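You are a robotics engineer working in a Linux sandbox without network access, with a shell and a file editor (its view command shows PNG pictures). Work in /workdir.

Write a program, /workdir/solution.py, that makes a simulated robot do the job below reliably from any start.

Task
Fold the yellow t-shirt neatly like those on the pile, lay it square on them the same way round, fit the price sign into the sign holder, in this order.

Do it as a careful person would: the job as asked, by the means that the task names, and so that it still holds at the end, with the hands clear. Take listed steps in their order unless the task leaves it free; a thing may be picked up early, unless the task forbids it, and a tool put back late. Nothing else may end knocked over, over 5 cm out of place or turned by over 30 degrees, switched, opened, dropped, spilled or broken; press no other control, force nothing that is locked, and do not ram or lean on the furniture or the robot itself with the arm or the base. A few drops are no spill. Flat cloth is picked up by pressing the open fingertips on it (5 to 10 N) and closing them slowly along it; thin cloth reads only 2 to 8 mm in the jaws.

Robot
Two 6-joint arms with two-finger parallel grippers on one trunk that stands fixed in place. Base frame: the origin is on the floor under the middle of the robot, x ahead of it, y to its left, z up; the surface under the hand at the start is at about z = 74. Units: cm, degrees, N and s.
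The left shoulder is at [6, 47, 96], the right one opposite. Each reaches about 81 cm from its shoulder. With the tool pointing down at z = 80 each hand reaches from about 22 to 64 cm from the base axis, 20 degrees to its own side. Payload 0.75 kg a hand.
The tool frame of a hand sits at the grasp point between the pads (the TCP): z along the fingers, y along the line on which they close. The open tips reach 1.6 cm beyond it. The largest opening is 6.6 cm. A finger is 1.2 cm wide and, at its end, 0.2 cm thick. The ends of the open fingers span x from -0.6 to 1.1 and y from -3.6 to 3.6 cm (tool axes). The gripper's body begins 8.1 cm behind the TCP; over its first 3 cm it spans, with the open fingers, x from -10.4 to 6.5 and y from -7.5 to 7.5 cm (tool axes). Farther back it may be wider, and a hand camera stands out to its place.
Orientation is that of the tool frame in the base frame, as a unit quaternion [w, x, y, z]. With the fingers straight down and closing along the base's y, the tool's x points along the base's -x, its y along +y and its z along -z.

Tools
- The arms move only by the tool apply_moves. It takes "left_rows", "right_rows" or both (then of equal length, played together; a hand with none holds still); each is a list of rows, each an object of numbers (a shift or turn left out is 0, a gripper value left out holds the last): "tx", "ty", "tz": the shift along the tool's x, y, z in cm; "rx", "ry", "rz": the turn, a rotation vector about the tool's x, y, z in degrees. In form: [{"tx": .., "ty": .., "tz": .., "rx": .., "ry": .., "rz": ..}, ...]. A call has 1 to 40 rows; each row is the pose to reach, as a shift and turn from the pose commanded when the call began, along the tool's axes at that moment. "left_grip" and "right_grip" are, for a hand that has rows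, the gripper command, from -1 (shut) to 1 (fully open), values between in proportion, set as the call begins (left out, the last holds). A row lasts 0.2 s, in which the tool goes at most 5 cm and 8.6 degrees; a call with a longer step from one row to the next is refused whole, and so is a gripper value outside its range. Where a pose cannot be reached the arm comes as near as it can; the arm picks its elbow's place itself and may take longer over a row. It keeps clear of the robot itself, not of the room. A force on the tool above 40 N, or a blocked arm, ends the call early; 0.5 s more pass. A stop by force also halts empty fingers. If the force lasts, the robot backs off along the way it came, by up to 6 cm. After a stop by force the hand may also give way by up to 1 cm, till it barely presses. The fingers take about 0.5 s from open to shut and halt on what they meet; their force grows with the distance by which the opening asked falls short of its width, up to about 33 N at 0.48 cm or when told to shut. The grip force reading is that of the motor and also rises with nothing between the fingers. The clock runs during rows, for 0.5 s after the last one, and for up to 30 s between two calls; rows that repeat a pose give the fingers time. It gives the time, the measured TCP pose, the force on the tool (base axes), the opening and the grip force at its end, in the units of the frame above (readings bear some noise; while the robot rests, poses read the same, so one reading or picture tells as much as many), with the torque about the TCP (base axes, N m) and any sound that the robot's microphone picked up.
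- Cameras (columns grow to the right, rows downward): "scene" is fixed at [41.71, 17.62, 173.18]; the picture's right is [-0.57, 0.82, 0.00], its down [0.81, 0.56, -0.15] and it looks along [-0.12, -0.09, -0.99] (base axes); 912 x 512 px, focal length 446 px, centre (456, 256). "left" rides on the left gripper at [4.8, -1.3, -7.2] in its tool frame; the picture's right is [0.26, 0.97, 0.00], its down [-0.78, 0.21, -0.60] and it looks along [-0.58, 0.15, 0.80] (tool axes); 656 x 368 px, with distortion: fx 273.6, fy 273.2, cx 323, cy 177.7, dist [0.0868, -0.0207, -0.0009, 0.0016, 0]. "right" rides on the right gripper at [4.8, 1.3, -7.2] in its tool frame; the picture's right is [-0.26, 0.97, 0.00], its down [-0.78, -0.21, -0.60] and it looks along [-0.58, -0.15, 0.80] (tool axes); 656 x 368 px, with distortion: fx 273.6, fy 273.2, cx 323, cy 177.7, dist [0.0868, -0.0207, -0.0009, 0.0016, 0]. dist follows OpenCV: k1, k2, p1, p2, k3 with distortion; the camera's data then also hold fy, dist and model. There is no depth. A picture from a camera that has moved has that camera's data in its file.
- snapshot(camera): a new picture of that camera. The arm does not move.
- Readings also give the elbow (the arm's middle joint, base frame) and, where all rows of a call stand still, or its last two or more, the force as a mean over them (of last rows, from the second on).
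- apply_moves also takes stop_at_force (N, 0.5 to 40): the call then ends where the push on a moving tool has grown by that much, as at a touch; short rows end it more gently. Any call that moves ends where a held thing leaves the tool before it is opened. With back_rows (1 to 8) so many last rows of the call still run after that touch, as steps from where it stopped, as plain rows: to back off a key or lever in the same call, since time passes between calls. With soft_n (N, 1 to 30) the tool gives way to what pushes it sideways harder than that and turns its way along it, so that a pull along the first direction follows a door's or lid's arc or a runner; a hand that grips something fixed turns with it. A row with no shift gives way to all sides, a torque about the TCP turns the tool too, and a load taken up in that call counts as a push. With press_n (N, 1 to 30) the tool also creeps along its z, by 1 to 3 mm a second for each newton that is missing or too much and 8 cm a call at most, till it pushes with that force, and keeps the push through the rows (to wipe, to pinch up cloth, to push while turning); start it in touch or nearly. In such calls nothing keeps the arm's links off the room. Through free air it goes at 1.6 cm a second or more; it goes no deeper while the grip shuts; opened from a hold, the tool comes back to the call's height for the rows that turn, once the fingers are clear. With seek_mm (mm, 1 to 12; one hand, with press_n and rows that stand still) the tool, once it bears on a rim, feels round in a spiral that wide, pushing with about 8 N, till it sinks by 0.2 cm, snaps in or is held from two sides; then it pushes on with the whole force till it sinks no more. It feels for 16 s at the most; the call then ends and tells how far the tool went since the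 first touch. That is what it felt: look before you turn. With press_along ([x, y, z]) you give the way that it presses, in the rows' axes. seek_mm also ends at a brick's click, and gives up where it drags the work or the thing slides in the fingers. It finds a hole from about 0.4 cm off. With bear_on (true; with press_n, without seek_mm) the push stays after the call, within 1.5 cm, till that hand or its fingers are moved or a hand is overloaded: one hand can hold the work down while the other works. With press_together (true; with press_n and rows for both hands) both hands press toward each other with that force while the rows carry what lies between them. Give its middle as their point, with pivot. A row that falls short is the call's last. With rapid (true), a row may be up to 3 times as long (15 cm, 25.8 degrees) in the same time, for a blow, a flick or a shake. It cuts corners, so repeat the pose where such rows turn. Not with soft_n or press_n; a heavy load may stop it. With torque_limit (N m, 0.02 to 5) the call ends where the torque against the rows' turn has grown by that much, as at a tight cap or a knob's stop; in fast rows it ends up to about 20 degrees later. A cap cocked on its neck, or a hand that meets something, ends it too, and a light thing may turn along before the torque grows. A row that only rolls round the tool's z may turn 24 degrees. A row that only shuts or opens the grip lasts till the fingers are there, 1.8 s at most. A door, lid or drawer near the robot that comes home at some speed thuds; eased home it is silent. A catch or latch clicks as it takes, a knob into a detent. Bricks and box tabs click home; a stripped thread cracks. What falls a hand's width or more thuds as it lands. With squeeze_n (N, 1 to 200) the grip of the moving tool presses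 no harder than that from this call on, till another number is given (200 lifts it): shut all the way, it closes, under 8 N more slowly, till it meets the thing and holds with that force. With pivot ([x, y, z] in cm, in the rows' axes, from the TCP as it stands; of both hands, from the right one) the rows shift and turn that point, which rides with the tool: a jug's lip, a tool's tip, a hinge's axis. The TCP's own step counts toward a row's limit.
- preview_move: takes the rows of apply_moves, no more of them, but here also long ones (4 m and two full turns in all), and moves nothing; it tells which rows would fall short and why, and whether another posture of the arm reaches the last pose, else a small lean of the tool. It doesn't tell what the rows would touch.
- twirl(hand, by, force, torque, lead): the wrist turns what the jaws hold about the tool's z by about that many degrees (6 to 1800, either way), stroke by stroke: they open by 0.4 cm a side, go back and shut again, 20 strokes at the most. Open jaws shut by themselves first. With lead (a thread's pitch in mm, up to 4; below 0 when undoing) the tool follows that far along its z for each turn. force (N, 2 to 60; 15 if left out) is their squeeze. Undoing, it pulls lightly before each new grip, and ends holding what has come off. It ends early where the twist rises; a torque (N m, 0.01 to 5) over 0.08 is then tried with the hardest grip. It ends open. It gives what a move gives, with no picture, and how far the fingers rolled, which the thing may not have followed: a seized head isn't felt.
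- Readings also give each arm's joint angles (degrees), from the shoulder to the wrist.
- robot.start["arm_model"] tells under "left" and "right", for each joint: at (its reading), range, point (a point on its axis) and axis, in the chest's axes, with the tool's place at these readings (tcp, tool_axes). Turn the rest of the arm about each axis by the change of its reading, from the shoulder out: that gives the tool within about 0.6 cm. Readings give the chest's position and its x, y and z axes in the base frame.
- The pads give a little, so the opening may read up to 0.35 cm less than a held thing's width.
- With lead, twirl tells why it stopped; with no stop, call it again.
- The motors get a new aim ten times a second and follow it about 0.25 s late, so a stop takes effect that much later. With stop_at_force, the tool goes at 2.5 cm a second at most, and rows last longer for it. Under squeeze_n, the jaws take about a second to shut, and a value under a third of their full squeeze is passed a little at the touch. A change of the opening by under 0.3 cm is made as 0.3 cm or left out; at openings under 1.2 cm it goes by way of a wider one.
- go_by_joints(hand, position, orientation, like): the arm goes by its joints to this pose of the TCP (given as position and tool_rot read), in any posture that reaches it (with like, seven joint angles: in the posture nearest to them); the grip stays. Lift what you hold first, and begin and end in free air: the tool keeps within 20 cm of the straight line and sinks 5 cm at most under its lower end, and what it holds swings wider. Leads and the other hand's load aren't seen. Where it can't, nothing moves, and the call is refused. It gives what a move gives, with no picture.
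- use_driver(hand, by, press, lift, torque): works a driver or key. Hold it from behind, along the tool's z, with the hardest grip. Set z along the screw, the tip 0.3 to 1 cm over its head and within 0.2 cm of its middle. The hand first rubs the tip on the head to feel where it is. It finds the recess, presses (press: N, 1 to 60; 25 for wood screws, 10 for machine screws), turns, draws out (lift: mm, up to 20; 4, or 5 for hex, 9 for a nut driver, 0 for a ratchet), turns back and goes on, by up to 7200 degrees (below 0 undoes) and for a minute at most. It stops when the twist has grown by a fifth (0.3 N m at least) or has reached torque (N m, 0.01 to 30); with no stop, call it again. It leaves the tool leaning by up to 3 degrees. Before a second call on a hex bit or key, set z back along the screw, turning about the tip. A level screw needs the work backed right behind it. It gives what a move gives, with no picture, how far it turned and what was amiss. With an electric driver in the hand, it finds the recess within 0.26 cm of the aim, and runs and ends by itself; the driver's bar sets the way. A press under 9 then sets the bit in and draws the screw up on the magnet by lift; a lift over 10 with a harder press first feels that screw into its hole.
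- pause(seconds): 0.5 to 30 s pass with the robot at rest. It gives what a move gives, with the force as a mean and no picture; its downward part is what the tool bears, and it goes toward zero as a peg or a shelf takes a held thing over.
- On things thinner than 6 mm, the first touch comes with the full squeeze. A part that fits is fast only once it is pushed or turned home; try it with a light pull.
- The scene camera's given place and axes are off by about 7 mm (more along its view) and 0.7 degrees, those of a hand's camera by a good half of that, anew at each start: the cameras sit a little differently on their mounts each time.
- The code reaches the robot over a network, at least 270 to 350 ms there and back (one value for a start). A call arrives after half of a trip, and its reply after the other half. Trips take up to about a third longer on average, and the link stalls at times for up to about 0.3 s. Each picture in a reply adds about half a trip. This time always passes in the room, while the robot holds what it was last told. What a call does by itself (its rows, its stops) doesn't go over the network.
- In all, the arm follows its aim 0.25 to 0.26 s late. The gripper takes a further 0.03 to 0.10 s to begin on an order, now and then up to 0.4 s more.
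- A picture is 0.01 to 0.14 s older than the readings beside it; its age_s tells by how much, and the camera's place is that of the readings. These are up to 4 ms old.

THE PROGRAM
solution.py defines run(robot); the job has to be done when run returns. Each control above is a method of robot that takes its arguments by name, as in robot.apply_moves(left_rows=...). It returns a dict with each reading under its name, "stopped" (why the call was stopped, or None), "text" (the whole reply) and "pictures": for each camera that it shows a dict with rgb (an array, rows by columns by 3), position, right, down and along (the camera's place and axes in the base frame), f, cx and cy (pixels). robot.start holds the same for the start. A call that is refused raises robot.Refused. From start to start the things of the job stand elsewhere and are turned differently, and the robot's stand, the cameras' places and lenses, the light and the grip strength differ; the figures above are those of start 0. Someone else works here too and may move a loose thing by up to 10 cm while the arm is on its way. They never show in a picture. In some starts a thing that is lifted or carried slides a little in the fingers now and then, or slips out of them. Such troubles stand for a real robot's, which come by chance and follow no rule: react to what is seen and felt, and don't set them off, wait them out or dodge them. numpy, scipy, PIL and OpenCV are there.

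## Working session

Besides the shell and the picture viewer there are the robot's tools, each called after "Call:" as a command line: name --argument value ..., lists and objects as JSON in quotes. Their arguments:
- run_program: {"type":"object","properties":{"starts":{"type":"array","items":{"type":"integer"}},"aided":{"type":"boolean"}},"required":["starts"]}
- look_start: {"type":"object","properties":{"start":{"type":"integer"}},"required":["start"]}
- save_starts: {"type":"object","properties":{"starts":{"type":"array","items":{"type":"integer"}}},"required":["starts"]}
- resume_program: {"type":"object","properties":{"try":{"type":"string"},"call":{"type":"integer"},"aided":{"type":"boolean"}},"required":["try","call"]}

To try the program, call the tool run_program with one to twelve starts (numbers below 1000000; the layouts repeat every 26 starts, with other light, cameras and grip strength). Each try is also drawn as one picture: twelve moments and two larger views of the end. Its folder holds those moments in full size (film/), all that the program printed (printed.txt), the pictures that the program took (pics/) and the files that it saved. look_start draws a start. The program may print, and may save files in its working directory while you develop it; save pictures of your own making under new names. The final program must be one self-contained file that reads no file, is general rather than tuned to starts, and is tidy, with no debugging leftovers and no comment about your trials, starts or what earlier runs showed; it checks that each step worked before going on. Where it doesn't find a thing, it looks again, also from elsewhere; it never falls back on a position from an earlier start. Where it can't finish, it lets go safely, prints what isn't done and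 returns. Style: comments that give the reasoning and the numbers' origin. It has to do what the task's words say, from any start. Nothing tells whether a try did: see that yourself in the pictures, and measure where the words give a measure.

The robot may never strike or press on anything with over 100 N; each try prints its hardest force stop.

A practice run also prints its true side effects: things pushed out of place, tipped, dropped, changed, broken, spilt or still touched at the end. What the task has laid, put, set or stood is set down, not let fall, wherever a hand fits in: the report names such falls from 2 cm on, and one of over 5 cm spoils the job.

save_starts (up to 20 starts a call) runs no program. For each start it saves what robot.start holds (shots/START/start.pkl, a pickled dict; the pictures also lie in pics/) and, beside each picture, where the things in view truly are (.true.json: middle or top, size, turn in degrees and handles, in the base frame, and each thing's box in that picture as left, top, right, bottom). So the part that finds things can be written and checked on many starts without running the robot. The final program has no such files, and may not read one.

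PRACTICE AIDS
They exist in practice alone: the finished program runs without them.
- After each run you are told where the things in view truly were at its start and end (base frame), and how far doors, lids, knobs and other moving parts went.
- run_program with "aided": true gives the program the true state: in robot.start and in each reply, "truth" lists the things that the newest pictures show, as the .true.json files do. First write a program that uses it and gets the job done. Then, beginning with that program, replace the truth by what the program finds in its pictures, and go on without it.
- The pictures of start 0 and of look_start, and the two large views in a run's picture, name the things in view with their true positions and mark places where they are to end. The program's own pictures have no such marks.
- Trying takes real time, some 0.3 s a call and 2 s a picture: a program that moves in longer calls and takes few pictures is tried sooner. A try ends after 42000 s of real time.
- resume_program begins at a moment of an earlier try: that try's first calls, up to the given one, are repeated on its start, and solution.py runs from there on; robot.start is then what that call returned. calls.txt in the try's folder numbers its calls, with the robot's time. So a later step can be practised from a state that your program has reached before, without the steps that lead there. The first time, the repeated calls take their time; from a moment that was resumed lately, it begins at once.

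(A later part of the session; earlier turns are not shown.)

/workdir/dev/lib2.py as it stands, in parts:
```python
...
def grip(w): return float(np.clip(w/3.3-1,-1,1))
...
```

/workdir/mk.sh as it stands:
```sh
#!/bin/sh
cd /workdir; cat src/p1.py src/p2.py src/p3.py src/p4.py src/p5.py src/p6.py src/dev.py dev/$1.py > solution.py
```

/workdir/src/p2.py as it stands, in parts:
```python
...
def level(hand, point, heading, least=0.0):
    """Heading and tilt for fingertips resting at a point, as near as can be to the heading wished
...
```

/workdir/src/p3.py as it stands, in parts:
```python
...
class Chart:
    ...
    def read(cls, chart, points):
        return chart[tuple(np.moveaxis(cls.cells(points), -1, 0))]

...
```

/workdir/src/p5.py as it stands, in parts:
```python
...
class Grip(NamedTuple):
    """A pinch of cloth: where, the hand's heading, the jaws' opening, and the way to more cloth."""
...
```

```bash
cd /workdir && cat src/p4*.py
```

```text
# ---------------------------------------------------------------- planning

def offsets(heading, aheads, lefts):
    """Offsets in a thing's frame as an array that can be added to many origins at once."""
    points = [way(heading) * ahead + way(heading + 90) * left for ahead in aheads for left in lefts]
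    return np.reshape(points, (len(points), -1, 3))


def rotated(points, headings):
    return way(headings) * points[..., :1] + way(headings + 90) * points[..., 1:2]


def follow(pile, contacts, shifts, inertia):
    """The pile's origins and headings at five stages, as a point of it is moved by each shift.

    Moved off its middle it swings round; inertia (cm2) tells how little, as measured.
    """
    headings, stages = np.full(len(shifts), pile.heading), []
    for share in np.linspace(0.2, 1, 5):
        levers = rotated(contacts, headings)
        headings = headings + np.degrees(np.cross(levers, shifts / 5)[:, 2] / (inertia + np.sum(levers ** 2, 1)))
        stages.append((pile.to_base(contacts) + shifts * share - rotated(contacts, headings), headings))
    return stages


class Stroke(NamedTuple):
    """A straight move of one hand that takes the pile along, to that place."""
    hand: str
    start: np.ndarray
    shift: np.ndarray
    heading: float
    pile: Place


class Room:
    """The table and what stands on it: tells where the shirt can be laid and pinched."""
    GRID = np.stack(np.meshgrid(np.arange(20.0, 72), np.arange(-25.0, 52), 0.0, indexing="ij"), -1).reshape(-1, 3)

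    def __init__(self, view, holder, sign, pile):
        self.holder, (self.sign, self.sign_stands), self.pile = holder, sign, pile
        table = table_top(view)
        self.edge = Chart.POINTS[table][:, 0].min()
        self.unseen = ~view.sees(Chart.POINTS + UP * TABLE)
        self.off_table = ~table & ~self.unseen
        cloth = ndimage.binary_dilation(ndimage.binary_fill_holes(Chart.of(view, "cloth", TABLE) > 0.5), iterations=8)
        clutter = table & ~cloth & (Chart.of(view, "table", TABLE) < 0.3) & (self.to_pile(Chart.POINTS) > 2)
        clutter &= (self.to_holder(Chart.POINTS) > 3) & (self.to_sign(Chart.POINTS) > 4)
        clutter = ndimage.binary_opening(clutter, iterations=5)
        self.gaps = ndimage.distance_transform_edt(~clutter) * Chart.STEP if clutter.any() else np.full(table.shape, 99.0)

    def with_things(self, **places):
        room = copy.copy(self)
        vars(room).update(places)
        return room

    def to_pile(self, points):
        return self.pile.outside(points, PILE_LONG, PILE_WIDE)

    def to_holder(self, points):
        return self.holder.outside(points, HOLDER_LONG, HOLDER_WIDE)

    def to_sign(self, points):
        return np.linalg.norm((points - self.sign.origin)[..., :2], axis=-1) - SIGN_WIDE / 2

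    def to_clutter(self, points):
        return Chart.read(self.gaps, points)

    def height(self, points, margin=0.0):
        """The top of whatever is at these points, or within the margin of them."""
        return np.select([self.to_clutter(points) <= margin, self.to_sign(points) < margin,
                          self.to_pile(points) < margin, self.to_holder(points) < margin],
                         [TABLE + 10, TABLE + SIGN_HIGH, PILE_TOP, HOLDER_TOP], TABLE)

    def pinch_room(self, hand, points):
        """The room to spare (cm) for a pinch at these points; below 0 there is none."""
        surface = np.where(self.to_pile(points) < 0, PILE_TOP, TABLE)
        out = distance(hand, points)
        back = (SHOULDER[hand] - points) * vec(1, 1, 0) / out[..., None]
        best = -9.0
        for tilt in (0, 20, 30, 40, 47):
            sin, cos = np.sin(np.radians(tilt)), np.cos(np.radians(tilt))
            z = surface + TIP * cos + 0.5 * sin
            spare = reach(z, tilt) + TIP * sin - out - 1.3
            for behind in (8.1, 11.1):            # the gripper's body, 6.5 cm deep, must clear things
                under = points + back * ((behind + TIP) * sin + 6.5 * cos)
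                spare = np.where(z + behind * cos - 6.5 * sin < self.height(under, 2.5) + 1, -9, spare)
            best = np.maximum(best, spare)
        return np.minimum.reduce([best, np.abs(self.to_pile(points)) - 3.5, self.to_holder(points) - 4.5,
                                  self.to_sign(points) - 8, self.to_clutter(points) - 6,
                                  points[..., 0] - self.edge - 3, out - 24])

    def heap_place(self):
        """Where the heap's right sleeve should be pinched, with the heap to the left of it."""
        body = self.GRID + offsets(0, (-7, 7), (7, 14, 21))
        spare = np.minimum.reduce([self.pinch_room("right", self.GRID), self.pinch_room("left", self.GRID + way(80) * 21),
                                   self.to_pile(self.GRID) - 3.5, self.to_pile(body).min(0),
                                   self.to_holder(body).min(0), body[..., 0].min(0) - self.edge])
        cost = np.linalg.norm(self.GRID - vec(self.edge + 12, 14, 0), axis=1) - 5 * np.minimum(spare, 3)
        return self.GRID[(cost + 30 * Chart.read(self.unseen, body).mean(0)).argmin()]

    def flat_place(self):
        """The cost of the best place for the spread shirt, and that place: the middle of its hem."""
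        right_room = np.minimum(self.pinch_room("right", self.GRID), self.to_pile(self.GRID) - 3.5)
        seams, right_room, options = self.GRID[right_room > -2], right_room[right_room > -2], []
        for heading in range(-75, 21, 5):
            u, v = way(heading), way(heading + 90)
            hem = seams + v * SEAM - u * HALF
            body = hem + offsets(heading, (0, 7, 14, 22), (-16, -8, 0, 8, 16))
            overhang = self.edge - body[..., 0].min(0)
            spare = np.minimum.reduce([
                right_room, self.pinch_room("left", seams + 2 * SEAM * v), self.to_pile(body).min(0) - 1,
                self.to_holder(body).min(0) - 1, 8 - overhang, hem[:, 0] - self.edge - 3, body[..., 0].min(0) - 22,
                self.to_clutter(hem + offsets(heading, (0, 16, 32), (-20, 0, 20))).min(0) - 2,
                self.to_sign(hem + offsets(heading, (22, 31), (-SLEEVE, -10, 0))).min(0) - 8,
                reach(108) - 1 - distance("right", hem - 3 * u - SLEEVE * v),
                reach(82) - distance("left", hem + 30 * u + SLEEVE * v)])
            cost = (-3 * np.minimum(spare, 2.5) - 10 * np.minimum(spare, 0) + 0.5 * np.maximum(overhang, 0)
                    + 6 * Chart.read(self.unseen, body).mean(0) + abs(heading) / 30)
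            options.append((cost.min(), heading, Place(hem[cost.argmin()], heading)))
        return min(options)[::2]

    def doubled_place(self):
        """Likewise for the doubled shirt, the middle of its fold."""
        near_room = self.pinch_room("left", self.GRID)
        nears, near_room, options = self.GRID[near_room > 0], near_room[near_room > 0], []
        for heading in range(-80, -34, 5):        # turned less, the two grippers would meet
            u, v = way(heading), way(heading + 90)
            fold = nears + v * CREASE - u * NEAR_PINCH
            shoulder = fold - v * CREASE + u * FAR_PINCH
            body = fold + np.vstack([offsets(heading, (0, 22), (-15, -8, 0, 8, 15)),
                                     offsets(heading, (7, 14), (-22, -15, -8, 0, 8, 15, 22))])
            swept = np.vstack([body, fold + offsets(heading, (TRAIL + 2,), (-20, -10, 0, 10, 20))])
            spares = [near_room, self.pinch_room("right", shoulder), self.to_sign(swept).min(0) - 4,
                      self.to_clutter(swept).min(0) - 2]
            for hand, side in zip(HANDS, (1, -1)):
                seam = fold + v * SEAM * side + u
                spares += [reach(self.height(seam, 3) + 5) - distance(hand, seam), distance(hand, seam) - 20,
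                           reach(108) - distance(hand, seam + u * TRAIL), seam[:, 0] - self.edge + 1,
                           self.to_sign(seam) - 10]
            spare = np.minimum.reduce(spares)
            cost = (-3 * np.minimum(spare, 2) - 10 * np.minimum(spare, 0) + 8 * (self.to_pile(body) < 0).mean(0)
                    + 2 * (self.to_holder(body).min(0) < 2) + 12 * (body[..., 0] < self.edge).mean(0)
                    + 6 * Chart.read(self.unseen, body).mean(0) + abs(heading - self.pile.heading) / 40
                    + 1.5 * (self.to_pile(shoulder) < 0) + 3 * (self.to_pile(nears) < 0))
            options.append((cost.min(), heading, Place(fold[cost.argmin()], heading)))
        return min(options)[::2]

    @staticmethod
    def lay_cost(origins, headings):
        """How ill the hands would reach a pile at these places, to lay the shirt on it."""
        spares = []
        for hand, along in (("right", FAR_PINCH), ("left", NEAR_PINCH)):
            for left, longest in ((-CREASE, reach(83, 55)), (11, reach(96.5)), (-5, reach(116))):
                spares.append(longest - distance(hand, origins + rotated(vec(along - PILE_LONG / 2, left), headings)))
        # An arm that comes along the crease is in the other hand's way.
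        crossing = bearing("right", origins + rotated(vec(6, -CREASE), headings)) - headings
        spare = np.minimum.reduce(spares)
        return np.maximum(1.5 - spare, 0) + 6 * np.maximum(-spare, 0) + np.maximum(28 - crossing, 0) ** 2 / 20

    def keeps_clear(self, stages):
        """Whether the pile passes these stages without meeting anything or leaving the table."""
        def gaps(origins, headings):
            rim = origins + np.vstack([offsets(headings, np.linspace(-11.4, 11.4, 9), (-9.4, 9.4)),
                                       offsets(headings, (-11.4, 11.4), np.linspace(-7, 7, 7))])
            return np.minimum.reduce([self.to_holder(rim), self.to_sign(rim) - 2, self.to_clutter(rim) - 1]).min(0)

        least = min(0.6, gaps(self.pile.origin, self.pile.heading)[0])
        origins, headings = stages[-1]
        on_table = ~Chart.read(self.off_table, origins + offsets(headings, (-8, 8), (-6, 6))).any(0)
        return on_table & np.all([gaps(*stage) >= least for stage in stages], 0)

    def push_home(self, home):
        """The push on a side of the pile that brings it nearest to its home, or None.

        The fingers slide along a side with little friction, so pushes are square to it and short.
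        """
        normals, asides, lengths = combinations((0, -90, 90), np.arange(-6, 6.1, 1), range(2, 8)).T
        inward, levers = self.pile.heading + normals, way(normals + 90) * asides[:, None]
        starts = self.pile.to_base(levers - way(normals) * vec(PILE_LONG, PILE_WIDE, 0) / 2)
        shifts = way(inward) * lengths[:, None]
        stages = follow(self.pile, levers, shifts, 75)
        origins, headings = stages[-1]
        misses = np.hypot(np.linalg.norm(origins - home.origin, axis=1), wrap(headings - home.heading) / 6)
        free, options = self.keeps_clear(stages), []
        for hand in HANDS:
            # The gripper's body clears the packet if it points at the side to within 35 degrees.
            tool = inward + np.clip(wrap(bearing(hand, starts) - inward), -35, 35)
            behind = starts - way(tool) * vec(3, 7, 12)[:, None, None]
            good = free & (distance(hand, starts + shifts - 15 * way(tool)) < 57.5) & (np.abs(wrap(tool - bearing(hand, starts))) < 45)
            good &= (self.to_holder(behind[0]) > 1.5) & (self.to_sign(behind).min(0) > 6) & (self.to_clutter(behind).min(0) > 7)
            cost = np.where(good, misses + np.abs(asides) / 10, np.inf)
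            k = cost.argmin()
            options.append((cost[k], Stroke(hand, starts[k], shifts[k], tool[k], Place(origins[k], headings[k]))))
        cost, stroke = min(options, key=lambda option: option[0])
        return stroke if cost < np.hypot(*home.gap(self.pile) / vec(1, 6)) - 0.3 else None

    def return_cost(self, home):
        """Grows with the number of pushes that take the pile home from here."""
        room = self
        for count in range(5):
            if home.near(room.pile, *MAY_STAY):
                return 1.2 * count
            stroke = room.push_home(home)
            if stroke is None:
                break
            room = room.with_things(pile=stroke.pile)
        return 30

    def plan(self, home):
        """The cost of the best plan, and its drag of the pile or None."""
        table = combinations(range(-6, 7, 3), (-5, -2.5, 0, 2.5, 5), [0], np.arange(-18, 5, 1.5), np.arange(-21, 19, 1.5), [0])
        contacts, shifts = table[:, :3], table[:, 3:]
        stages, starts = follow(self.pile, contacts, shifts, 144), self.pile.to_base(contacts)
        origins, headings = stages[-1]
        outs = np.array([np.maximum(distance(hand, starts), distance(hand, starts + shifts)) for hand in HANDS])
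        away = np.maximum(np.linalg.norm(origins - home.origin, axis=1) / MAY_STAY[0], np.abs(wrap(headings - home.heading)) / MAY_STAY[1])
        effort = (2 + 0.2 * np.linalg.norm(shifts, axis=1) + 0.15 * np.linalg.norm(contacts, axis=1) + 1.5 * (away > 0.85)
                  + 2 * np.maximum(outs.min(0) - 72, 0) + 99 * ~self.keeps_clear(stages))
        costs, plans = effort + self.lay_cost(origins, headings), [(self.lay_cost(self.pile.origin, self.pile.heading), None)]
        for _ in range(6):
            k = costs.argmin()
            hand = HANDS[outs[:, k].argmin()]
            plans.append((costs[k], Stroke(hand, starts[k], shifts[k], bearing(hand, starts[k]), Place(origins[k], headings[k]))))
            costs[np.linalg.norm(origins - origins[k], axis=1) < 3] = np.inf
        rated = []
        for cost, stroke in plans:
            room = self.with_things(pile=stroke.pile) if stroke else self
            rated.append((cost + room.flat_place()[0] + room.doubled_place()[0] + room.return_cost(home), stroke))
        return min(rated, key=lambda plan: plan[0])

    def sign_aside(self):
        """A place for the sign that is out of the way: at the table's edge, to the holder's right."""
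        return Place(vec(self.edge + 4.5, self.holder.origin[1] - 12, 0), self.holder.heading)
```

```bash
cd /workdir && cat src/p5*.py
```

```text
# ---------------------------------------------------------------- the job

SIDES = {"left": 1, "right": -1}
HELD = 0.08                     # cloth in the jaws reads 0.2 cm or more, empty jaws 0.03 at most


class Grip(NamedTuple):
    """A pinch of cloth: where, the hand's heading, the jaws' opening, and the way to more cloth."""
    spot: np.ndarray
    heading: float
    jaws: float
    inward: np.ndarray


class Job:
    def __init__(self, robot):
        self.robot, self.arms = robot, Arms(robot)
        self.camera_error = ()
        self.room = self.home = self.last_view = None
        self.heap_moved = False

    # ------------------------------------------------------------ looking

    def picture(self, camera):
        return self.robot.snapshot(camera=camera)["pictures"][camera]

    def scene(self):
        return View(self.picture("scene"), *self.camera_error)

    def hand_view(self, hand):
        picture = self.picture(hand)
        (read, read_turn), (true, true_turn) = self.arms.reading(hand), self.arms.pose(hand)
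        turn, lens = true_turn * read_turn.inv(), np.array(picture["position"]) - read
        return View(picture, true + turn.apply(lens) - read - lens, turn)

    def views(self, *spots):
        """The scene with the hands out of it; then, if more is asked for, each spot from a hand."""
        self.arms.park()
        self.last_view = self.scene()
        yield self.last_view
        for spot in spots:
            hand = min(HANDS, key=lambda hand: distance(hand, spot))
            # The camera sees past the fingers best some 20 cm ahead of a hand held this high.
            out = way(bearing(hand, spot)) * max(distance(hand, spot) - 20, 24)
            self.arms.go(hand, radial(hand, at(SHOULDER[hand] + out, 112), 10), jaws=6.6, hold=2)
            view = self.hand_view(hand)
            self.arms.park()
            yield view

    def search(self, finder, *spots):
        return next((found for found in map(finder, self.views(*spots)) if found is not None), None)

    def find(self, what, finder, *spots):
        found = self.search(finder, *spots)
        if found is None:
            raise Trouble(f"the {what} is not to be seen")
        return found

    def disturbed(self):
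        """Whether there now is cloth where the last look showed bare table: someone has moved it."""
        bare = ndimage.binary_erosion(Chart.of(self.last_view, "table", TABLE) > 0.5, iterations=3)
        view = self.scene()
        # The darkest sides of the arms may take on any hue.
        area = np.sum(bare & (Chart.of(view, "cloth", TABLE) > 0.5) & (Chart.of(view, "light", TABLE) > -0.5)) * Chart.STEP ** 2
        log('DISTURBED', area)  #DEV
        return area > 12

    def calibrate(self):
        """Show the shut fingertips to the scene camera, to make arms and camera agree."""
        arms, picture = self.arms, self.picture("scene")
        empty, sightings = View(picture), []
        # Wrists bent down and up by turns, which tells the forearm's error from the waist's.
        for count, (z, dx, dy, least) in enumerate([(104, 8, 10, 30), (104, -4, 10, 30), (94, -4, 10, 85), (94, 8, 10, 85),
                                                    (98, 2, 14, 85), (108, 2, 7, 60)]):
            if count >= 4 and all(sum(seen[0] == hand for seen in sightings) >= 3 for hand in HANDS):
                break
            axis = empty.axes[2]
            middle = np.clip(empty.position + axis * (z - empty.position[2]) / axis[2], (36, -6, z), (46, 12, z))
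            poses = {}
            for hand, side in SIDES.items():
                point = middle + vec(dx, dy * side, 0)
                # Seen from less than 60 degrees off its length, the gripper hides its fingertips.
                tilts = [tilt for tilt in range(least, 90, 5)
                         if aim(bearing(hand, point), tilt).apply(UP) @ unit(point - empty.position) < 0.5]
                poses[hand] = leaned(hand, point, aim(bearing(hand, point), min(tilts, default=90)))
            arms.move({hand: [pose] for hand, pose in poses.items()}, dict.fromkeys(HANDS, 0), hold=2)
            view = self.scene()
            for hand in HANDS:
                point, turn = arms.reading(hand)
                tip = point + TIP * turn.apply(UP)
                offset = fingertip_offset(view, empty, tip, turn.apply(UP))
                if offset is not None:
                    sightings.append((hand, (point, turn), view.project(tip + offset)))
        self.camera_error, errors = fit_errors(picture, sightings)
        log('CAL', len(sightings), self.camera_error[0], self.camera_error[1].as_rotvec(degrees=True), *errors.values())  #DEV
        for hand in HANDS:
            arms.set_errors(hand, errors[hand])

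    def survey(self):
        """Find the holder, the sign and the pile, and map the table."""
        ahead = [vec(x, y, 0) for x in (40, 60) for y in (-15, 15)]
        holder = self.find("sign holder", find_holder, *ahead)
        sign = self.find("sign", lambda view: find_sign(view, holder), holder(-10), holder(-10, -12), holder(10))
        self.home = self.find("pile", find_pile, *ahead[::-1])
        self.room = Room(self.last_view, holder, sign, self.home)
        log('SURVEY', holder, sign, self.home, 'edge', self.room.edge)  #DEV

    def check_things(self):
        """Note where pile and sign are in the last view, in case someone has moved them."""
        room, view = self.room, self.last_view
        sign, pile = find_sign(view, room.holder), find_pile(view, room.pile)
        if sign:
            room.sign, room.sign_stands = sign
        if pile and not pile.near(room.pile, 1.5, 8):
            log('PILE MOVED', room.pile, pile)  #DEV
            self.home = Place(self.home.origin + pile.origin - room.pile.origin,
                              self.home.heading + pile.heading - room.pile.heading)
            room.pile = pile

    def hover(self, points):
        """Bring the hands over these points. False if things were moved since the last look."""
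        self.arms.move({hand: [radial(hand, at(point, 93))] for hand, point in points.items()})
        return not self.disturbed()

    def look_again(self):
        next(self.views())
        self.check_things()

    # ------------------------------------------------------------ the pile

    def drag(self, hand, start, shift, turn, jaws):
        """Press the open fingertips on something and draw it along by friction, turning it."""
        arms, heading = self.arms, bearing(hand, start + shift / 2)
        steps = [(start + shift * share, heading + turn * (share - 0.5)) for share in np.linspace(0, 1, 7)]
        tilt = next((tilt for tilt in range(10, 47, 3) if all(posture(hand, *touching(*step, tilt))[0] > 1 for step in steps)), 47)
        poses = [touching(*step, tilt) for step in steps]
        arms.touch_down({hand: poses[0]}, {hand: jaws})
        arms.play({hand: [arms.aimed[hand]] * 6}, **arms.pressing(hand, 8))
        off = arms.aimed[hand][0] - poses[0][0]
        arms.go(hand, *[(point + off, rotation) for point, rotation in poses[1:]], step=1, hold=1, **arms.pressing(hand, 8))
        arms.lift([hand], 8)

    def bring_pile(self):
        """Draw the pile to where both hands reach it."""
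        room = self.room
        for _ in range(5):
            cost, stroke = room.plan(self.home)
            log('PLAN', cost, stroke)  #DEV
            if stroke is None:
                return
            if self.hover({stroke.hand: stroke.start}):
                self.drag(stroke.hand, at(stroke.start, PILE_TOP), stroke.shift, stroke.pile.heading - room.pile.heading, 6.6)
                room.pile = self.find("pile", lambda view: find_pile(view, stroke.pile), stroke.pile.origin)
                log('PILE want', stroke.pile, 'got', room.pile, room.lay_cost(room.pile.origin, room.pile.heading))  #DEV
                if room.lay_cost(room.pile.origin, room.pile.heading) < 2.5:
                    return
            else:
                self.look_again()
        raise Trouble("the pile does not come within reach")

    def return_pile(self):
        """Push the pile home by its lowest shirt; pressing on top would only shift the new one."""
        arms, room = self.arms, self.room
        for _ in range(6):
            stroke = None if self.home.near(room.pile, *MAY_STAY) else room.push_home(self.home)
            if stroke is None:
                break
            log('PUSH', stroke)  #DEV
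            hand, along = stroke.hand, unit(stroke.shift)
            length = np.linalg.norm(stroke.shift) + 0.5      # the soft arm ends about that short
            points = [at(stroke.start + along * s, TABLE + 1.3) for s in (*np.linspace(-3.5, length, 5), length - 2.5)]
            poses = [touching(point, *level(hand, point, stroke.heading, 25)) for point in points]
            if not self.hover({hand: points[0]}):
                room.pile = self.find("pile", lambda view: find_pile(view, room.pile, STACK_LOOK), room.pile.origin)
                continue
            arms.go(hand, leaned(hand, poses[0][0] + UP * 9, poses[0][1]), jaws=0)
            arms.settle(hand, poses[0], tries=1, step=2)
            sag = at(vec(0, 0), arms.aimed[hand][0][2] - poses[0][0][2])
            arms.go(hand, *[(point + sag, turn) for point, turn in poses[1:]], step=1)
            arms.lift([hand], 10)
            room.pile = self.find("pile", lambda view: find_pile(view, stroke.pile, STACK_LOOK), stroke.pile.origin)
            log('PILE want', stroke.pile, 'got', room.pile, 'home', self.home)  #DEV
        if not self.home.near(room.pile, 4.5, 28):
            raise Trouble("the pile is not back in its place")

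    # ------------------------------------------------------------ the shirt

    def find_shirt(self):
        """The points that the loose shirt covers, from a view that shows all of it."""
        def whole(view):
            cloth = loose_cloth(view, self.room.pile)
            return cloth if cloth is not None and whole_in_view(view, cloth) else None

        self.look_again()
        part = loose_cloth(self.last_view, self.room.pile)
        if part is not None and whole_in_view(self.last_view, part):
            return part
        spots = [] if part is None else [part.mean(0)]
        return self.find("shirt", whole, *spots, vec(52, 35, 0), vec(42, 22, 0), vec(60, 20, 0))

    def slide_heap(self, middle, spots, goal):
        """Slide the heap by its top till the right sleeve's spot is at the goal, the other left of it."""
        arms = self.arms
        turn = Rot.from_euler("z", wrap(80 - heading_of(spots["left"] - spots["right"])), degrees=True)
        point, lean = radial("left", at(middle, TABLE + 2.6))
        arms.go("left", (point + UP * 6, lean), (point, lean), jaws=6.6, step=3)
        arms.set_jaws({"left": 0})
        end = leaned("left", at(goal + turn.apply(middle - spots["right"]), TABLE + 3.5), turn * aim(bearing("left", point)))
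        for _ in range(3):                        # the loose folds give, which the robot reports as a loss
            if arms.go("left", end, step=3):
                break
        arms.set_jaws({"left": 4.3})
        arms.lift(["left"], 14)

    def tow(self, spot, goal):
        """Draw a sleeve's end over the table with the left hand."""
        self.pinch({"left": Grip(spot, bearing("left", spot), 4, -way(bearing("left", spot)))})
        turn = self.arms.aimed["left"][1]
        self.carry({"left": [leaned("left", at(point, TABLE + 3.5), turn) for point in (spot, goal)]}, step=2)
        self.release(["left"], 3)

    def place_heap(self, pile):
        """Get the heap clear of a pile at that place, and both sleeves' ends within reach. Gives these."""
        for count in range(5):
            cloth = self.find_shirt()
            # As first found, the right cuff stands open, and its top seems to stick out farthest.
            room, (right, left) = self.room.with_things(pile=pile), sleeve_ends(cloth, 0 if self.heap_moved else -25)
            spots = {"right": right + 1.5 * unit(left - right), "left": left + 2.2 * unit(right - left)}
            spare, goal = min(room.pinch_room(hand, spot) for hand, spot in spots.items()), room.heap_place()
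            miss = np.linalg.norm(spots["right"] - goal)
            log('HEAP', len(cloth) / 16, cloth.mean(0), *spots.values(), spare, room.to_pile(cloth).min(), goal)  #DEV
            spots = self.cheat(spots, cloth)  #DEV
            if (spare > -0.7 * count and room.to_pile(cloth).min() > -count) or miss < 2:
                return spots
            if self.heap_moved and room.pinch_room("left", spots["right"]) > -2 and miss < 16:
                if self.hover({"left": spots["right"]}):
                    self.tow(spots["right"], goal)
            elif self.hover({"left": cloth.mean(0)}):
                self.slide_heap(cloth.mean(0), spots, goal)
                self.heap_moved = True
        raise Trouble("the shirt's sleeves do not come within reach")

    def pinch(self, grips):
        """Press the open fingertips on the cloth and shut them along it, hand after hand.
        Gives the headings that the hands came to have."""
        arms, headings = self.arms, {}
        for _ in range(3):
            poses = {}
            for hand, grip in grips.items():
                spot = at(grip.spot, self.room.height(grip.spot) + 0.3)
                headings[hand], tilt = level(hand, spot, grip.heading)
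                poses[hand] = touching(spot, headings[hand], tilt)
            arms.touch_down(poses, {hand: grip.jaws for hand, grip in grips.items()})
            for hand in grips:
                arms.play({hand: [arms.aimed[hand]] * 5}, **arms.pressing(hand, 6))
                arms.set_jaws({hand: 1.3}, **arms.pressing(hand, 6))
                # Only a plain call shuts the jaws with their full force.
                point, turn = arms.aimed[hand]
                arms.play({hand: [(point - 0.3 * UP, turn)]}, {hand: 0})
            # After a miss the fingers try again farther in.
            grips = {hand: grip._replace(spot=grip.spot + 1.2 * grip.inward)
                     for hand, grip in grips.items() if arms.opening(hand) < HELD}
            if not grips:
                return headings
        raise Trouble("the fingers get no hold of the cloth")

    def check_hold(self, hands=HANDS):
        if any(self.arms.opening(hand) < HELD for hand in hands):
            raise Trouble("the shirt slipped from the fingers")

    def carry(self, routes, **options):
        """Move the hands with the cloth in them."""
        self.arms.move(routes, **options)
        self.check_hold(routes)
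        # The soft arms trail by up to 5 cm.
        if any(np.linalg.norm(self.arms.pose(hand)[0] - poses[-1][0]) > 7 for hand, poses in routes.items()):
            raise Trouble("the arms do not get through with the shirt")

    def release(self, hands, jaws):
        self.arms.set_jaws(dict.fromkeys(hands, jaws))
        self.arms.lift(hands, 9, step=3)

    def spread(self):
        """Hang the shirt by its sleeves' ends, shake it out and lay it down face up."""
        arms, room = self.arms, self.room
        for _ in range(4):
            spots = self.place_heap(room.pile)
            if self.hover(spots):
                break
        across = unit(spots["left"] - spots["right"])
        self.pinch({hand: Grip(spots[hand], heading_of(across), 4, -side * across) for hand, side in SIDES.items()})
        # The heap's bulk lies on the shoulders, and would wrap round them if they were lifted
        # straight up. Drawn ahead, low and taut, they come out from under it.
        line = Place(spots["left"], -12)
        span = np.linalg.norm(spots["left"] - spots["right"])
        self.carry({"left": [carrying("left", line(ahead, 0, z), 15) for ahead, z in ((1, 79), (8, 82), (18, 88), (18, 96))],
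                    "right": [carrying("right", line(ahead, -width, z), 15)
                              for ahead, width, z in ((1, span, 81), (8, span / 2 + 18, 84), (18, 42, 88), (18, 43, 96))]}, step=3)
        self.scene()  #DEV
        _, hem = room.flat_place()
        log('FLAT PLAN', hem)  #DEV

        def routes(*path):
            points = {hand: [hem(ahead, SLEEVE * side, z) for ahead, z in path] for hand, side in SIDES.items()}
            return {hand: [carrying(hand, at(point, max(point[2], room.height(point, 3) + 4)), 15) for point in points[hand]]
                    for hand in HANDS}

        self.carry(routes((12, 117)))
        arms.play(routes(*[(ahead, 117) for ahead in (16, 18, 14, 9, 6, 10, 15, 18, 14, 10, 7, 5, 4, 3)]), rapid=True)
        self.carry(routes((0, 115)), hold=5)
        self.scene()  #DEV
        # The hem, 33 cm under the hands, lands first; then they go ahead as fast as they sink.
        self.carry(routes((-3, 109), (-1.5, 106.5), (5, 102.5), (26, 83), (29, 80)), step=3)
        self.release(HANDS, 4)
        return Place(hem(HALF), hem.heading)

    def double(self, line):
        """Lift the shirt by its side seams, at that line across it, and lay it down doubled."""
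        room = self.room
        for _ in range(4):
            line = self.search(lambda view: find_flat(view, line), line(-10))
            if line is None:
                raise Trouble("the shirt does not lie spread out")
            self.check_things()
            spots = {hand: line(0, SEAM * side) for hand, side in SIDES.items()}
            if self.hover(spots):
                break
        headings = self.pinch({hand: Grip(spots[hand], line.heading + 90, 3.5, -side * line.left) for hand, side in SIDES.items()})
        _, fold = room.doubled_place()
        log('DOUBLED PLAN', fold)  #DEV

        def pose(hand, place, along, z):
            point = place(along, SEAM * SIDES[hand], z)
            if hand == "right":                   # at the end of its reach
                return carrying(hand, point, 15)
            return carrying(hand, point, 0, headings[hand] + place.heading - line.heading - bearing(hand, point))

        def routes(place, *path):
            return {hand: [pose(hand, place, *step) for step in path] for hand in HANDS}

        near = room.height(np.array([fold(2, SEAM), fold(2, -SEAM)]), 3).max()
        beyond = room.height(np.array([fold(TRAIL - 2, left) for left in (-9, 0, 9)])).mean()
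        # Both halves must hang free, although a rising arm trails by 5 cm.
        self.carry(routes(line, (3, 88), (6, 111)), step=3.5)
        self.carry(routes(fold, (TRAIL, 109)), step=3.5, hold=3)
        self.scene()  #DEV
        # The fold drops 1.5 cm behind the fingers.
        self.carry(routes(fold, (TRAIL, beyond + 25), (TRAIL - 8, beyond + 19), (4, near + 5), (1.5, near + 3.5)), step=2.5)
        self.release(HANDS, 3.5)
        return fold

    def lay(self, fold):
        """Hang the doubled shirt from its right crease and lay it on the pile in a Z."""
        arms, room = self.arms, self.room
        for _ in range(4):
            found = self.search(lambda view: find_doubled(view, fold), fold(11))
            if found is None:
                raise Trouble("the shirt does not lie neatly doubled")
            fold, neck, corner = found
            self.check_things()
            spots = {"right": corner, "left": fold(NEAR_PINCH, -CREASE)}
            if self.hover(spots):
                break
        # Fingers that both rest on the top sheets leave the hem behind; so at the shoulder one
        # starts beyond their edge.
        headings = self.pinch({"right": Grip(spots["right"], fold.heading + 45, 4.6, -fold.ahead),
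                               "left": Grip(spots["left"], fold.heading - 30, 3.2, fold.ahead)})
        pile, line = room.pile, spots["right"] - spots["left"]
        start = Place(spots["left"], heading_of(line))
        goal = Place(pile(NEAR_PINCH - fold.to_own(neck)[0] / 2), pile.heading)

        def point(hand, place, left, z):
            return place(np.linalg.norm(line) * (hand == "right"), left, z)

        def pose(hand, place, left, z):
            # Each hand turns with the cloth, as far as the other's body leaves room; to make more,
            # the left one lies flat.
            twist = headings[hand] + place.heading - start.heading - bearing(hand, point(hand, place, left, z))
            tilt, most = (70, 15) if hand == "left" else (15, 40)
            return carrying(hand, point(hand, place, left, z), tilt * ramp(z, 70, 82), min(twist, most))

        def routes(place, *path):
            return {hand: [pose(hand, place, *step) for step in path] for hand in HANDS}

        self.carry(routes(start, (0.5, 83)), step=2.5, hold=1)
        self.hand_view("right"), self.hand_view("left"), self.scene()  #DEV
        self.carry(routes(start, (5, 100), (2, 116)), step=3.5)
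        self.carry(routes(goal, (-5, 117)), step=3, hold=4)
        self.scene(), self.hand_view("left")  #DEV
        # The left sleeve and flap go down leftward, the front back over them, the right flap under it.
        for path in (((-5.5, 34), (-1, 30), (10.8, 17.5)), ((-5.5, 6), (-7.7, 3.8))):
            path = [(left, PILE_TOP + z) for left, z in path]
            self.carry(routes(goal, *path[:-1], (path[-1][0], path[-1][1] + 1)), step=2.5)
            arms.trim({hand: point(hand, goal, *path[-1]) for hand in HANDS})
            log('MISS', *[goal.to_own(arms.pose(hand)[0]) - goal.to_own(point(hand, goal, *path[-1])) for hand in HANDS])  #DEV
            self.scene()  #DEV
        self.release(HANDS, 2.5)
```

```bash
cd /workdir && cat src/p6*.py src/dev.py dev/e21.py
```

```text
    # ------------------------------------------------------------ the sign

    def sign_grip(self, place):
        """The tool's turn for a sign at that place: in its plane, tipped just enough for the holder."""
        holder = self.room.holder
        tilt = next((tilt for tilt in range(0, 45, 5) if posture("right", holder(0, 0, 85), aim(holder.heading, tilt))[0] > 1), 45)
        return aim(nearest_turn(place.heading, holder.heading), tilt)

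    def close_view(self, place):
        """The right hand's view of a place, from where its open fingers frame it."""
        turn = self.sign_grip(place)
        point = at(place.origin, 84.5) + 2 * unit(at(turn.apply([1, 0, 0]), 0))
        if np.linalg.norm(self.arms.pose("right")[0] - point) > 25:
            self.arms.go("right", leaned("right", at(point, 95), turn))
        self.arms.go("right", leaned("right", point + UP * 3, turn), jaws=6.6)
        self.arms.settle("right", (point, turn), tries=1, step=2, hold=1)
        return self.hand_view("right")

    def refine(self, look, place):
        """A small thing's place as seen from close by, to a millimetre or two; None if it isn't there."""
        view = self.close_view(place)
        guesses = [Place(place(ahead, left), place.heading) for ahead in np.arange(-2, 2.1) for left in np.arange(-2, 2.1, 0.5)]
        found = fit(view, look, guesses, (0.6, 0.3, 0.15))
        seen, contrast = look[0].match(view, found, 0.3)
        log('REFINE', place, found, seen, contrast)  #DEV
        return found if seen > 0.5 and contrast > 0.4 else None

    def pick_sign(self):
        """Take the standing sign by its top. Gives its place, and its foot and turn in the tool's frame."""
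        arms, room = self.arms, self.room
        for count in range(6):
            sign = self.refine(SIGN_LOOK, room.sign) if room.sign_stands else None
            if sign is not None:
                turn = self.sign_grip(sign)
                arms.settle("right", (sign(0, 0, 81.5), turn), tries=1, step=2, jaws=4)
                arms.go("right", (arms.aimed["right"][0] - UP * 3.1, turn), step=1.5)
                for _ in range(2):
                    arms.go("right", (arms.aimed["right"][0] + 0.8 * (sign(0, 0, 78.4) - arms.pose("right")[0]), turn), hold=1)
                arms.set_jaws({"right": 0})
                if self.holds_sign():
                    point, turn = arms.pose("right")
                    upright = aim(heading_of(turn.apply([0, 1, 0])) - 90)
                    foot = sign(0, 0, TABLE) - point
                    foot -= upright.apply([0, 1, 0]) * (foot @ upright.apply([0, 1, 0]))     # the jaws centre it
                    return sign, turn.inv().apply(foot), turn.inv() * upright
                self.release(["right"], 5)
            self.find_sign_again()
        raise Trouble("the sign cannot be picked up")

    def holds_sign(self):
        return 0.7 < self.arms.opening("right") < 1.6

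    def find_sign_again(self):
        room = self.room
        room.sign, room.sign_stands = self.find("sign", lambda view: find_sign(view, room.holder),
                                                room.sign.origin, room.holder(-10), room.holder(10))

    def sign_pose(self, place, z, grip, lean=Rot.identity()):
        """The tool's pose that puts the held sign's foot at that place and height."""
        foot, upright = grip
        turn = lean * aim(nearest_turn(place.heading, self.room.holder.heading)) * upright.inv()
        return at(place.origin, z) - turn.apply(foot), turn

    def raise_sign(self):
        """Lift the sign just clear of the holder, so that it can't fall far."""
        point, turn = self.arms.aimed["right"]
        self.arms.go("right", (point + UP * 4.5, turn), step=2.5)

    def set_sign_down(self, place, grip):
        arms = self.arms
        arms.go("right", self.sign_pose(place, HOLDER_TOP + 2, grip), step=3)
        arms.settle("right", self.sign_pose(place, TABLE + 0.8, grip), tries=1, step=1.5)
        arms.play({"right": [arms.aimed["right"]] * 5}, **arms.pressing("right", 3))
        self.release(["right"], 5)

    def move_sign(self, place):
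        """Stand the sign at another place on the table."""
        for _ in range(3):
            _, *grip = self.pick_sign()
            self.raise_sign()
            self.set_sign_down(place, grip)
            self.room.sign = place
            self.find_sign_again()
            if np.linalg.norm(self.room.sign.origin - place.origin) < 4:
                return

    def insert_sign(self, slot, grip):
        """Lead the sign into the slot by one corner, which finds it from half a slot's width off.
        True if it has sunk to the slot's floor."""
        arms = self.arms

        def pose(ahead, left, z, lean):
            lean = Rot.from_rotvec(-lean * (10 * slot.left + 7 * slot.ahead), degrees=True)
            return self.sign_pose(Place(slot(ahead, left), slot.heading), z, grip, lean)

        arms.settle("right", pose(0.5, -0.6, HOLDER_TOP + 1.3, 1), tries=2, step=3)
        if not self.holds_sign():
            return False
        arms.play({"right": [arms.aimed["right"]] * 8}, **arms.pressing("right", 4))
        for ahead, left, lean in ((0.5, 0.7, 1), (-0.3, 0.4, 1), (0, 0, 0)):
            point, turn = pose(ahead, left, 0, lean)
            arms.go("right", (at(point, arms.aimed["right"][0][2]), turn), step=0.2, hold=4, **arms.pressing("right", 4))
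        arms.play({"right": [arms.aimed["right"]] * 5}, **arms.pressing("right", 8))
        point, turn = arms.pose("right")
        log('FOOT', point + turn.apply(grip[0]))  #DEV
        return self.holds_sign() and (point + turn.apply(grip[0]))[2] < (SLOT_FLOOR + HOLDER_TOP) / 2

    def fit_sign(self):
        room = self.room
        for _ in range(4):
            slot = self.refine(HOLDER_LOOK, room.holder) or room.holder
            sign, *grip = self.pick_sign()
            self.raise_sign()
            if self.insert_sign(slot, grip):
                self.release(["right"], 5)
                self.close_view(slot)  #DEV
                self.arms.park()
                return
            if self.holds_sign():
                self.raise_sign()
                self.set_sign_down(sign, grip)
            self.find_sign_again()
        raise Trouble("the sign does not go into its holder")

import time, pickle, sys
_F=open('log.txt','w'); _T0=time.time(); _N=[0]
def log(*a): print(*[np.round(x,2) if isinstance(x,(np.ndarray,float)) else x for x in a],file=_F,flush=True)
Place.__repr__=lambda s:'(%.1f %.1f h%.1f)'%(s.origin[0],s.origin[1],s.heading)
def _note(s,hands):
    L=s.reply; f=sys._getframe(1)
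    while isinstance(f.f_locals.get('self'),Arms) and f.f_code.co_name not in('park',): f=f.f_back
    extra=[l[:150] for l in L['text'].split('\n') if l and not l.startswith(('clock','left_','right_','chest','stops so far')) and 'joints allow' not in l]
    log(f"[{_N[0]} {f.f_code.co_name} t={L['clock']} w={time.time()-_T0:.0f}]",' | '.join(f"{h[0]} {np.round(L[h+'_position'],1)} e{np.round(s.lag(h),1)} F{np.round(L[h+'_ft_force']).astype(int)} o{L[h+'_opening']} g{L[h+'_grip_force']} q{np.round(L[h+'_joint angles'][3:]).astype(int)}" for h in hands),extra or '')
Arms.note=_note
def balls(q): return np.array([(0,0,.8,q[0]),(0,0,-2,q[1]),(0,0,-5,q[2])]+[(0,y,-q[3],q[4]) for y in np.linspace(-q[5],q[5],5)]+[(-q[6],y,-q[7],q[8]) for y in(-1,1)]+[(-5,0,-11,q[9]),(q[10],0,-q[11],q[12])]+[(0,0,-z,q[13]) for z in(13,16,19,22)])
BS=[balls([.8,1.5,2.2,9.5,2,5.5,8.2,8.5,2.5,2,4.5,9,2,3.]),balls([0.8,1.2,2.1,8.4,1.5,5.1,8.4,11.,1.2,1.9,4.2,9.,1.7,4.9])]
def gap(a,b):
    return min((np.linalg.norm((a[0]+a[1].apply(B[:,:3]))[:,None]-(b[0]+b[1].apply(B[:,:3])),axis=-1)-B[:,3][:,None]-B[:,3]).min() for B in BS)
_play=Arms.play
def play(self,rows,*a,**k):
    for h,p in rows.items():
        m=min(posture(h,*q)[0] for q in p)
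        if m<0: log('   REACH',_N[0]+1,h,round(m,1))
    n=len(next(iter(rows.values()))); g=[gap(*[rows[h][i] if h in rows else self.aimed[h] for h in HANDS]) for i in range(0,n,2)]
    if min(g)<1: log('   GAP',_N[0]+1,round(min(g),1),int(np.argmin(g))*2,n)
    return _play(self,rows,*a,**k)
Arms.play=play
TRUTH={}
class Spy:
    def __init__(s,r): s.r=r; s.start=r.start; s.Refused=r.Refused; s.keep(r.start); s.saved=[]; s.last=r.start
    def keep(s,res):
        T={}
        for t in res.get('truth') or []: T.setdefault(t['name'],[]).append(t)
        TRUTH.update(T); return T
    def __getattr__(s,k):
        def f(**a):
            res=getattr(s.r,k)(**a); _N[0]+=1
            if 'left_position' in res: s.last=res
            if k=='snapshot':
                T=s.keep(res); s.saved.append({'n':_N[0],'camera':a['camera'],'truth':T,**{q:v for q,v in s.last.items() if q not in('pictures','truth','text')}}); pickle.dump(s.saved,open('snaps.pkl','wb'))
                log('  snap',_N[0],a['camera'],*([('own',t['own_corners'],t['neck'],t['top_z']) for t in T.get('yellow t-shirt',[])] if a['camera']=='scene' else [(t['centre'],t['yaw'],t['tilt']) for t in T.get('price sign',[])]),*[(t['centre'][:2],t['yaw']+90) for t in T.get('folded yellow t-shirt',[])])
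            return res
        return f
def run(robot):
    try: main(Spy(robot))
    except Exception as e:
        import traceback; log(traceback.format_exc()); print('EXC',repr(e)[:200])
def cheat(self,spots,cloth):
    t=TRUTH.get('yellow t-shirt')
    if t:
        o=np.array(t[0]['own_corners'])*vec(1,1,0); log('TIPS %.1f %.1f'%(np.linalg.norm(spots['right']-o[2]),np.linalg.norm(spots['left']-o[3])))
    return spots
Job.cheat=cheat
def state(j,tag,P=None):
    v=next(j.views()); t=TRUTH['yellow t-shirt'][0]; log('STATE',tag,t)
    if P: log('   REL',P.to_own(np.array(t['own_corners']+[t['neck']]+t['corners']))[:,:2].ravel().round(1).tolist())
    return v
def main(robot):
    j=Job(robot); j.arms.park(); j.calibrate(); j.survey(); room=j.room
    cost,stroke=room.plan(j.home)
    if room.with_things(sign=room.sign_aside()).plan(j.home)[0]<cost-4:
        j.move_sign(room.sign_aside()); cost,stroke=room.plan(j.home)
    if stroke: j.place_heap(stroke.pile)
    j.bring_pile()
    try:
        hem=j.spread(); fold=j.double(hem); j.lay(fold)
        v=state(j,'laid',room.pile); log('STACK',room.pile,find_pile(v,room.pile,STACK_LOOK))
        j.return_pile(); log('END',room.pile,j.home)
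    except Trouble as e:
        log('TROUBLE',e); print(e); j.arms.set_jaws(dict.fromkeys(HANDS,4)); j.arms.park()
```

```bash
cd /workdir && python3 - <<'E'
s=open('src/p5.py').read()
s=s.replace('''    """A pinch of cloth: where, the hand's heading, the jaws' opening, and the way to more cloth."""
    spot: np.ndarray
    heading: float
    jaws: float
    inward: np.ndarray
''','''    """A pinch of cloth: where, the hand's heading, the jaws' opening, the way to more cloth, and
    the least tilt of the hand."""
    spot: np.ndarray
    heading: float
    jaws: float
    inward: np.ndarray
    tilt: float = 0.0
''')
s=s.replace("level(hand, spot, grip.heading)\n","level(hand, spot, grip.heading, grip.tilt)\n")
s=s.replace('''Grip(spots["right"], fold.heading + 45, 4.6, -fold.ahead),''','''Grip(spots["right"], fold.heading + 70, 4.6, -fold.ahead, 40),''')
s=s.replace('''Grip(spots["left"], fold.heading - 30, 3.2, fold.ahead)})''','''Grip(spots["left"], fold.heading + 20, 3.2, fold.ahead, 15)})''')
open('src/p5.py','w').write(s)
E
./mk.sh e21; cat dev/mock.py | head -80; timeout 550 python3 dev/mock.py 3 19 12 1 9 2>&1 | tail -40
```

```text
"""kinematic dry run of solution.py: catches code errors and over-long rows"""
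import sys,os,json,pickle,runpy,copy,numpy as np
from scipy.spatial.transform import Rotation as Rot
class Refused(Exception): pass
class Mock:
    Refused=Refused
    def __init__(s,n):
        s.start=pickle.load(open(f'/workdir/shots/{n}/start.pkl','rb')); T={}
        for c in ('scene','left','right'):
            for t in json.load(open(f'/workdir/shots/{n}/pics/000_{c}.true.json'))['things']: T[(t['name'],str(t.get('centre')))]=t
        import glob; sys.path.insert(0,'/workdir/dev'); from tops import load
        for d in sorted(glob.glob(f'/workdir/runs/0[2-9][0-9]_start{n}')):
            F=sorted(glob.glob(d+'/pics/*_scene.png'))
            if int(d.split('/')[-1][:3]) in (23,24,25,26) and len(F)>1: s.start['pictures']['scene']=load(F[1])
        s.start['truth']=list(T.values()); s.st={k:v for k,v in s.start.items() if k not in('pictures','arm_model')}; s.st['text']=''
    def apply_moves(s,**k):
        st=s.st=dict(s.st); f=3 if k.get('rapid') else 1; L=set()
        for h in('left','right'):
            if h+'_rows' not in k: continue
            rows=k[h+'_rows']; assert 1<=len(rows)<=40; L.add(len(rows))
            q=st[h+'_tool_rot']; R=Rot.from_quat([*q[1:],q[0]]); t0=np.zeros(3); r0=Rot.identity()
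            for r in rows:
                t=np.array([r.get(a,0) for a in('tx','ty','tz')]); rr=Rot.from_rotvec([r.get(a,0) for a in('rx','ry','rz')],degrees=True)
                assert np.linalg.norm(t-t0)<=5*f+1e-3,('step',h,t-t0); assert np.degrees((r0.inv()*rr).magnitude())<=8.6*f+1e-3,('turn',h,np.degrees((r0.inv()*rr).magnitude()))
                t0,r0=t,rr
            st[h+'_position']=np.round(np.array(st[h+'_position'])+R.apply(t0),2).tolist(); q=(R*r0).as_quat(); st[h+'_tool_rot']=[q[3],*q[:3]]
            if h+'_grip' in k: assert -1<=k[h+'_grip']<=1; st[h+'_opening']=round(max(.75,(k[h+'_grip']+1)*3.3),2)
        assert len(L)==1; st['clock']=round(st['clock']+L.pop()*.2+.9,1)
        return dict(st,pictures={})
    def snapshot(s,camera): return dict(s.st,pictures={camera:s.start['pictures'][camera]})
    def go_by_joints(s,hand,position,orientation,like):
        s.st=dict(s.st); s.st[hand+'_position']=position; s.st[hand+'_tool_rot']=orientation; return dict(s.st,pictures={})
    def pause(s,seconds): return dict(s.st,pictures={})
def patch(G):
    Job,Place,fp=G['Job'],G['Place'],G['find_pile']
    G['find_flat']=lambda v,g:g; G['find_doubled']=lambda v,g:(g,g(21.6),g(18.3,-9.3))
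    G['find_pile']=lambda v,near=None,look=None: near or fp(v)
    sh,fs=Job.slide_heap,Job.find_shirt
    def slide(s,m,sp,goal):
        cloth=s.find_shirt(); sh(s,m,sp,goal); r,l=sp['right'],sp['left']; s.fake=goal+Rot.from_euler('z',-100-G['heading_of'](r-l),degrees=True).apply(cloth-r)
    def find(s):
        if hasattr(s,'fake'): s.look_again(); return s.fake
        s.look_again(); return G['loose_cloth'](s.last_view,s.home)
    Job.slide_heap,Job.find_shirt=slide,find; Job.calibrate=lambda s:None; Job.disturbed=lambda s:False
if __name__=='__main__':
    os.makedirs('/tmp/mock',exist_ok=True); os.chdir('/tmp/mock')
    for n in sys.argv[1:]:
        m=Mock(int(n)); G={}; exec(compile(open('/workdir/solution.py').read(),'solution.py','exec'),G); patch(G); G['run'](m)
        print(n,'ok',m.st['clock'],[l.strip() for l in open('log.txt') if 'REACH' in l or 'Error' in l or 'GAP' in l] if os.path.exists('log.txt') else '')
3 ok 160.4 []
19 ok 161.4 []
12 ok 162.6 []
1 ok 138.7 ['GAP 80 -0.3 12 16', 'REACH 83 right -0.3', 'GAP 83 0.3 0 12', 'REACH 84 right -0.6']
9 ok 148.1 []
```

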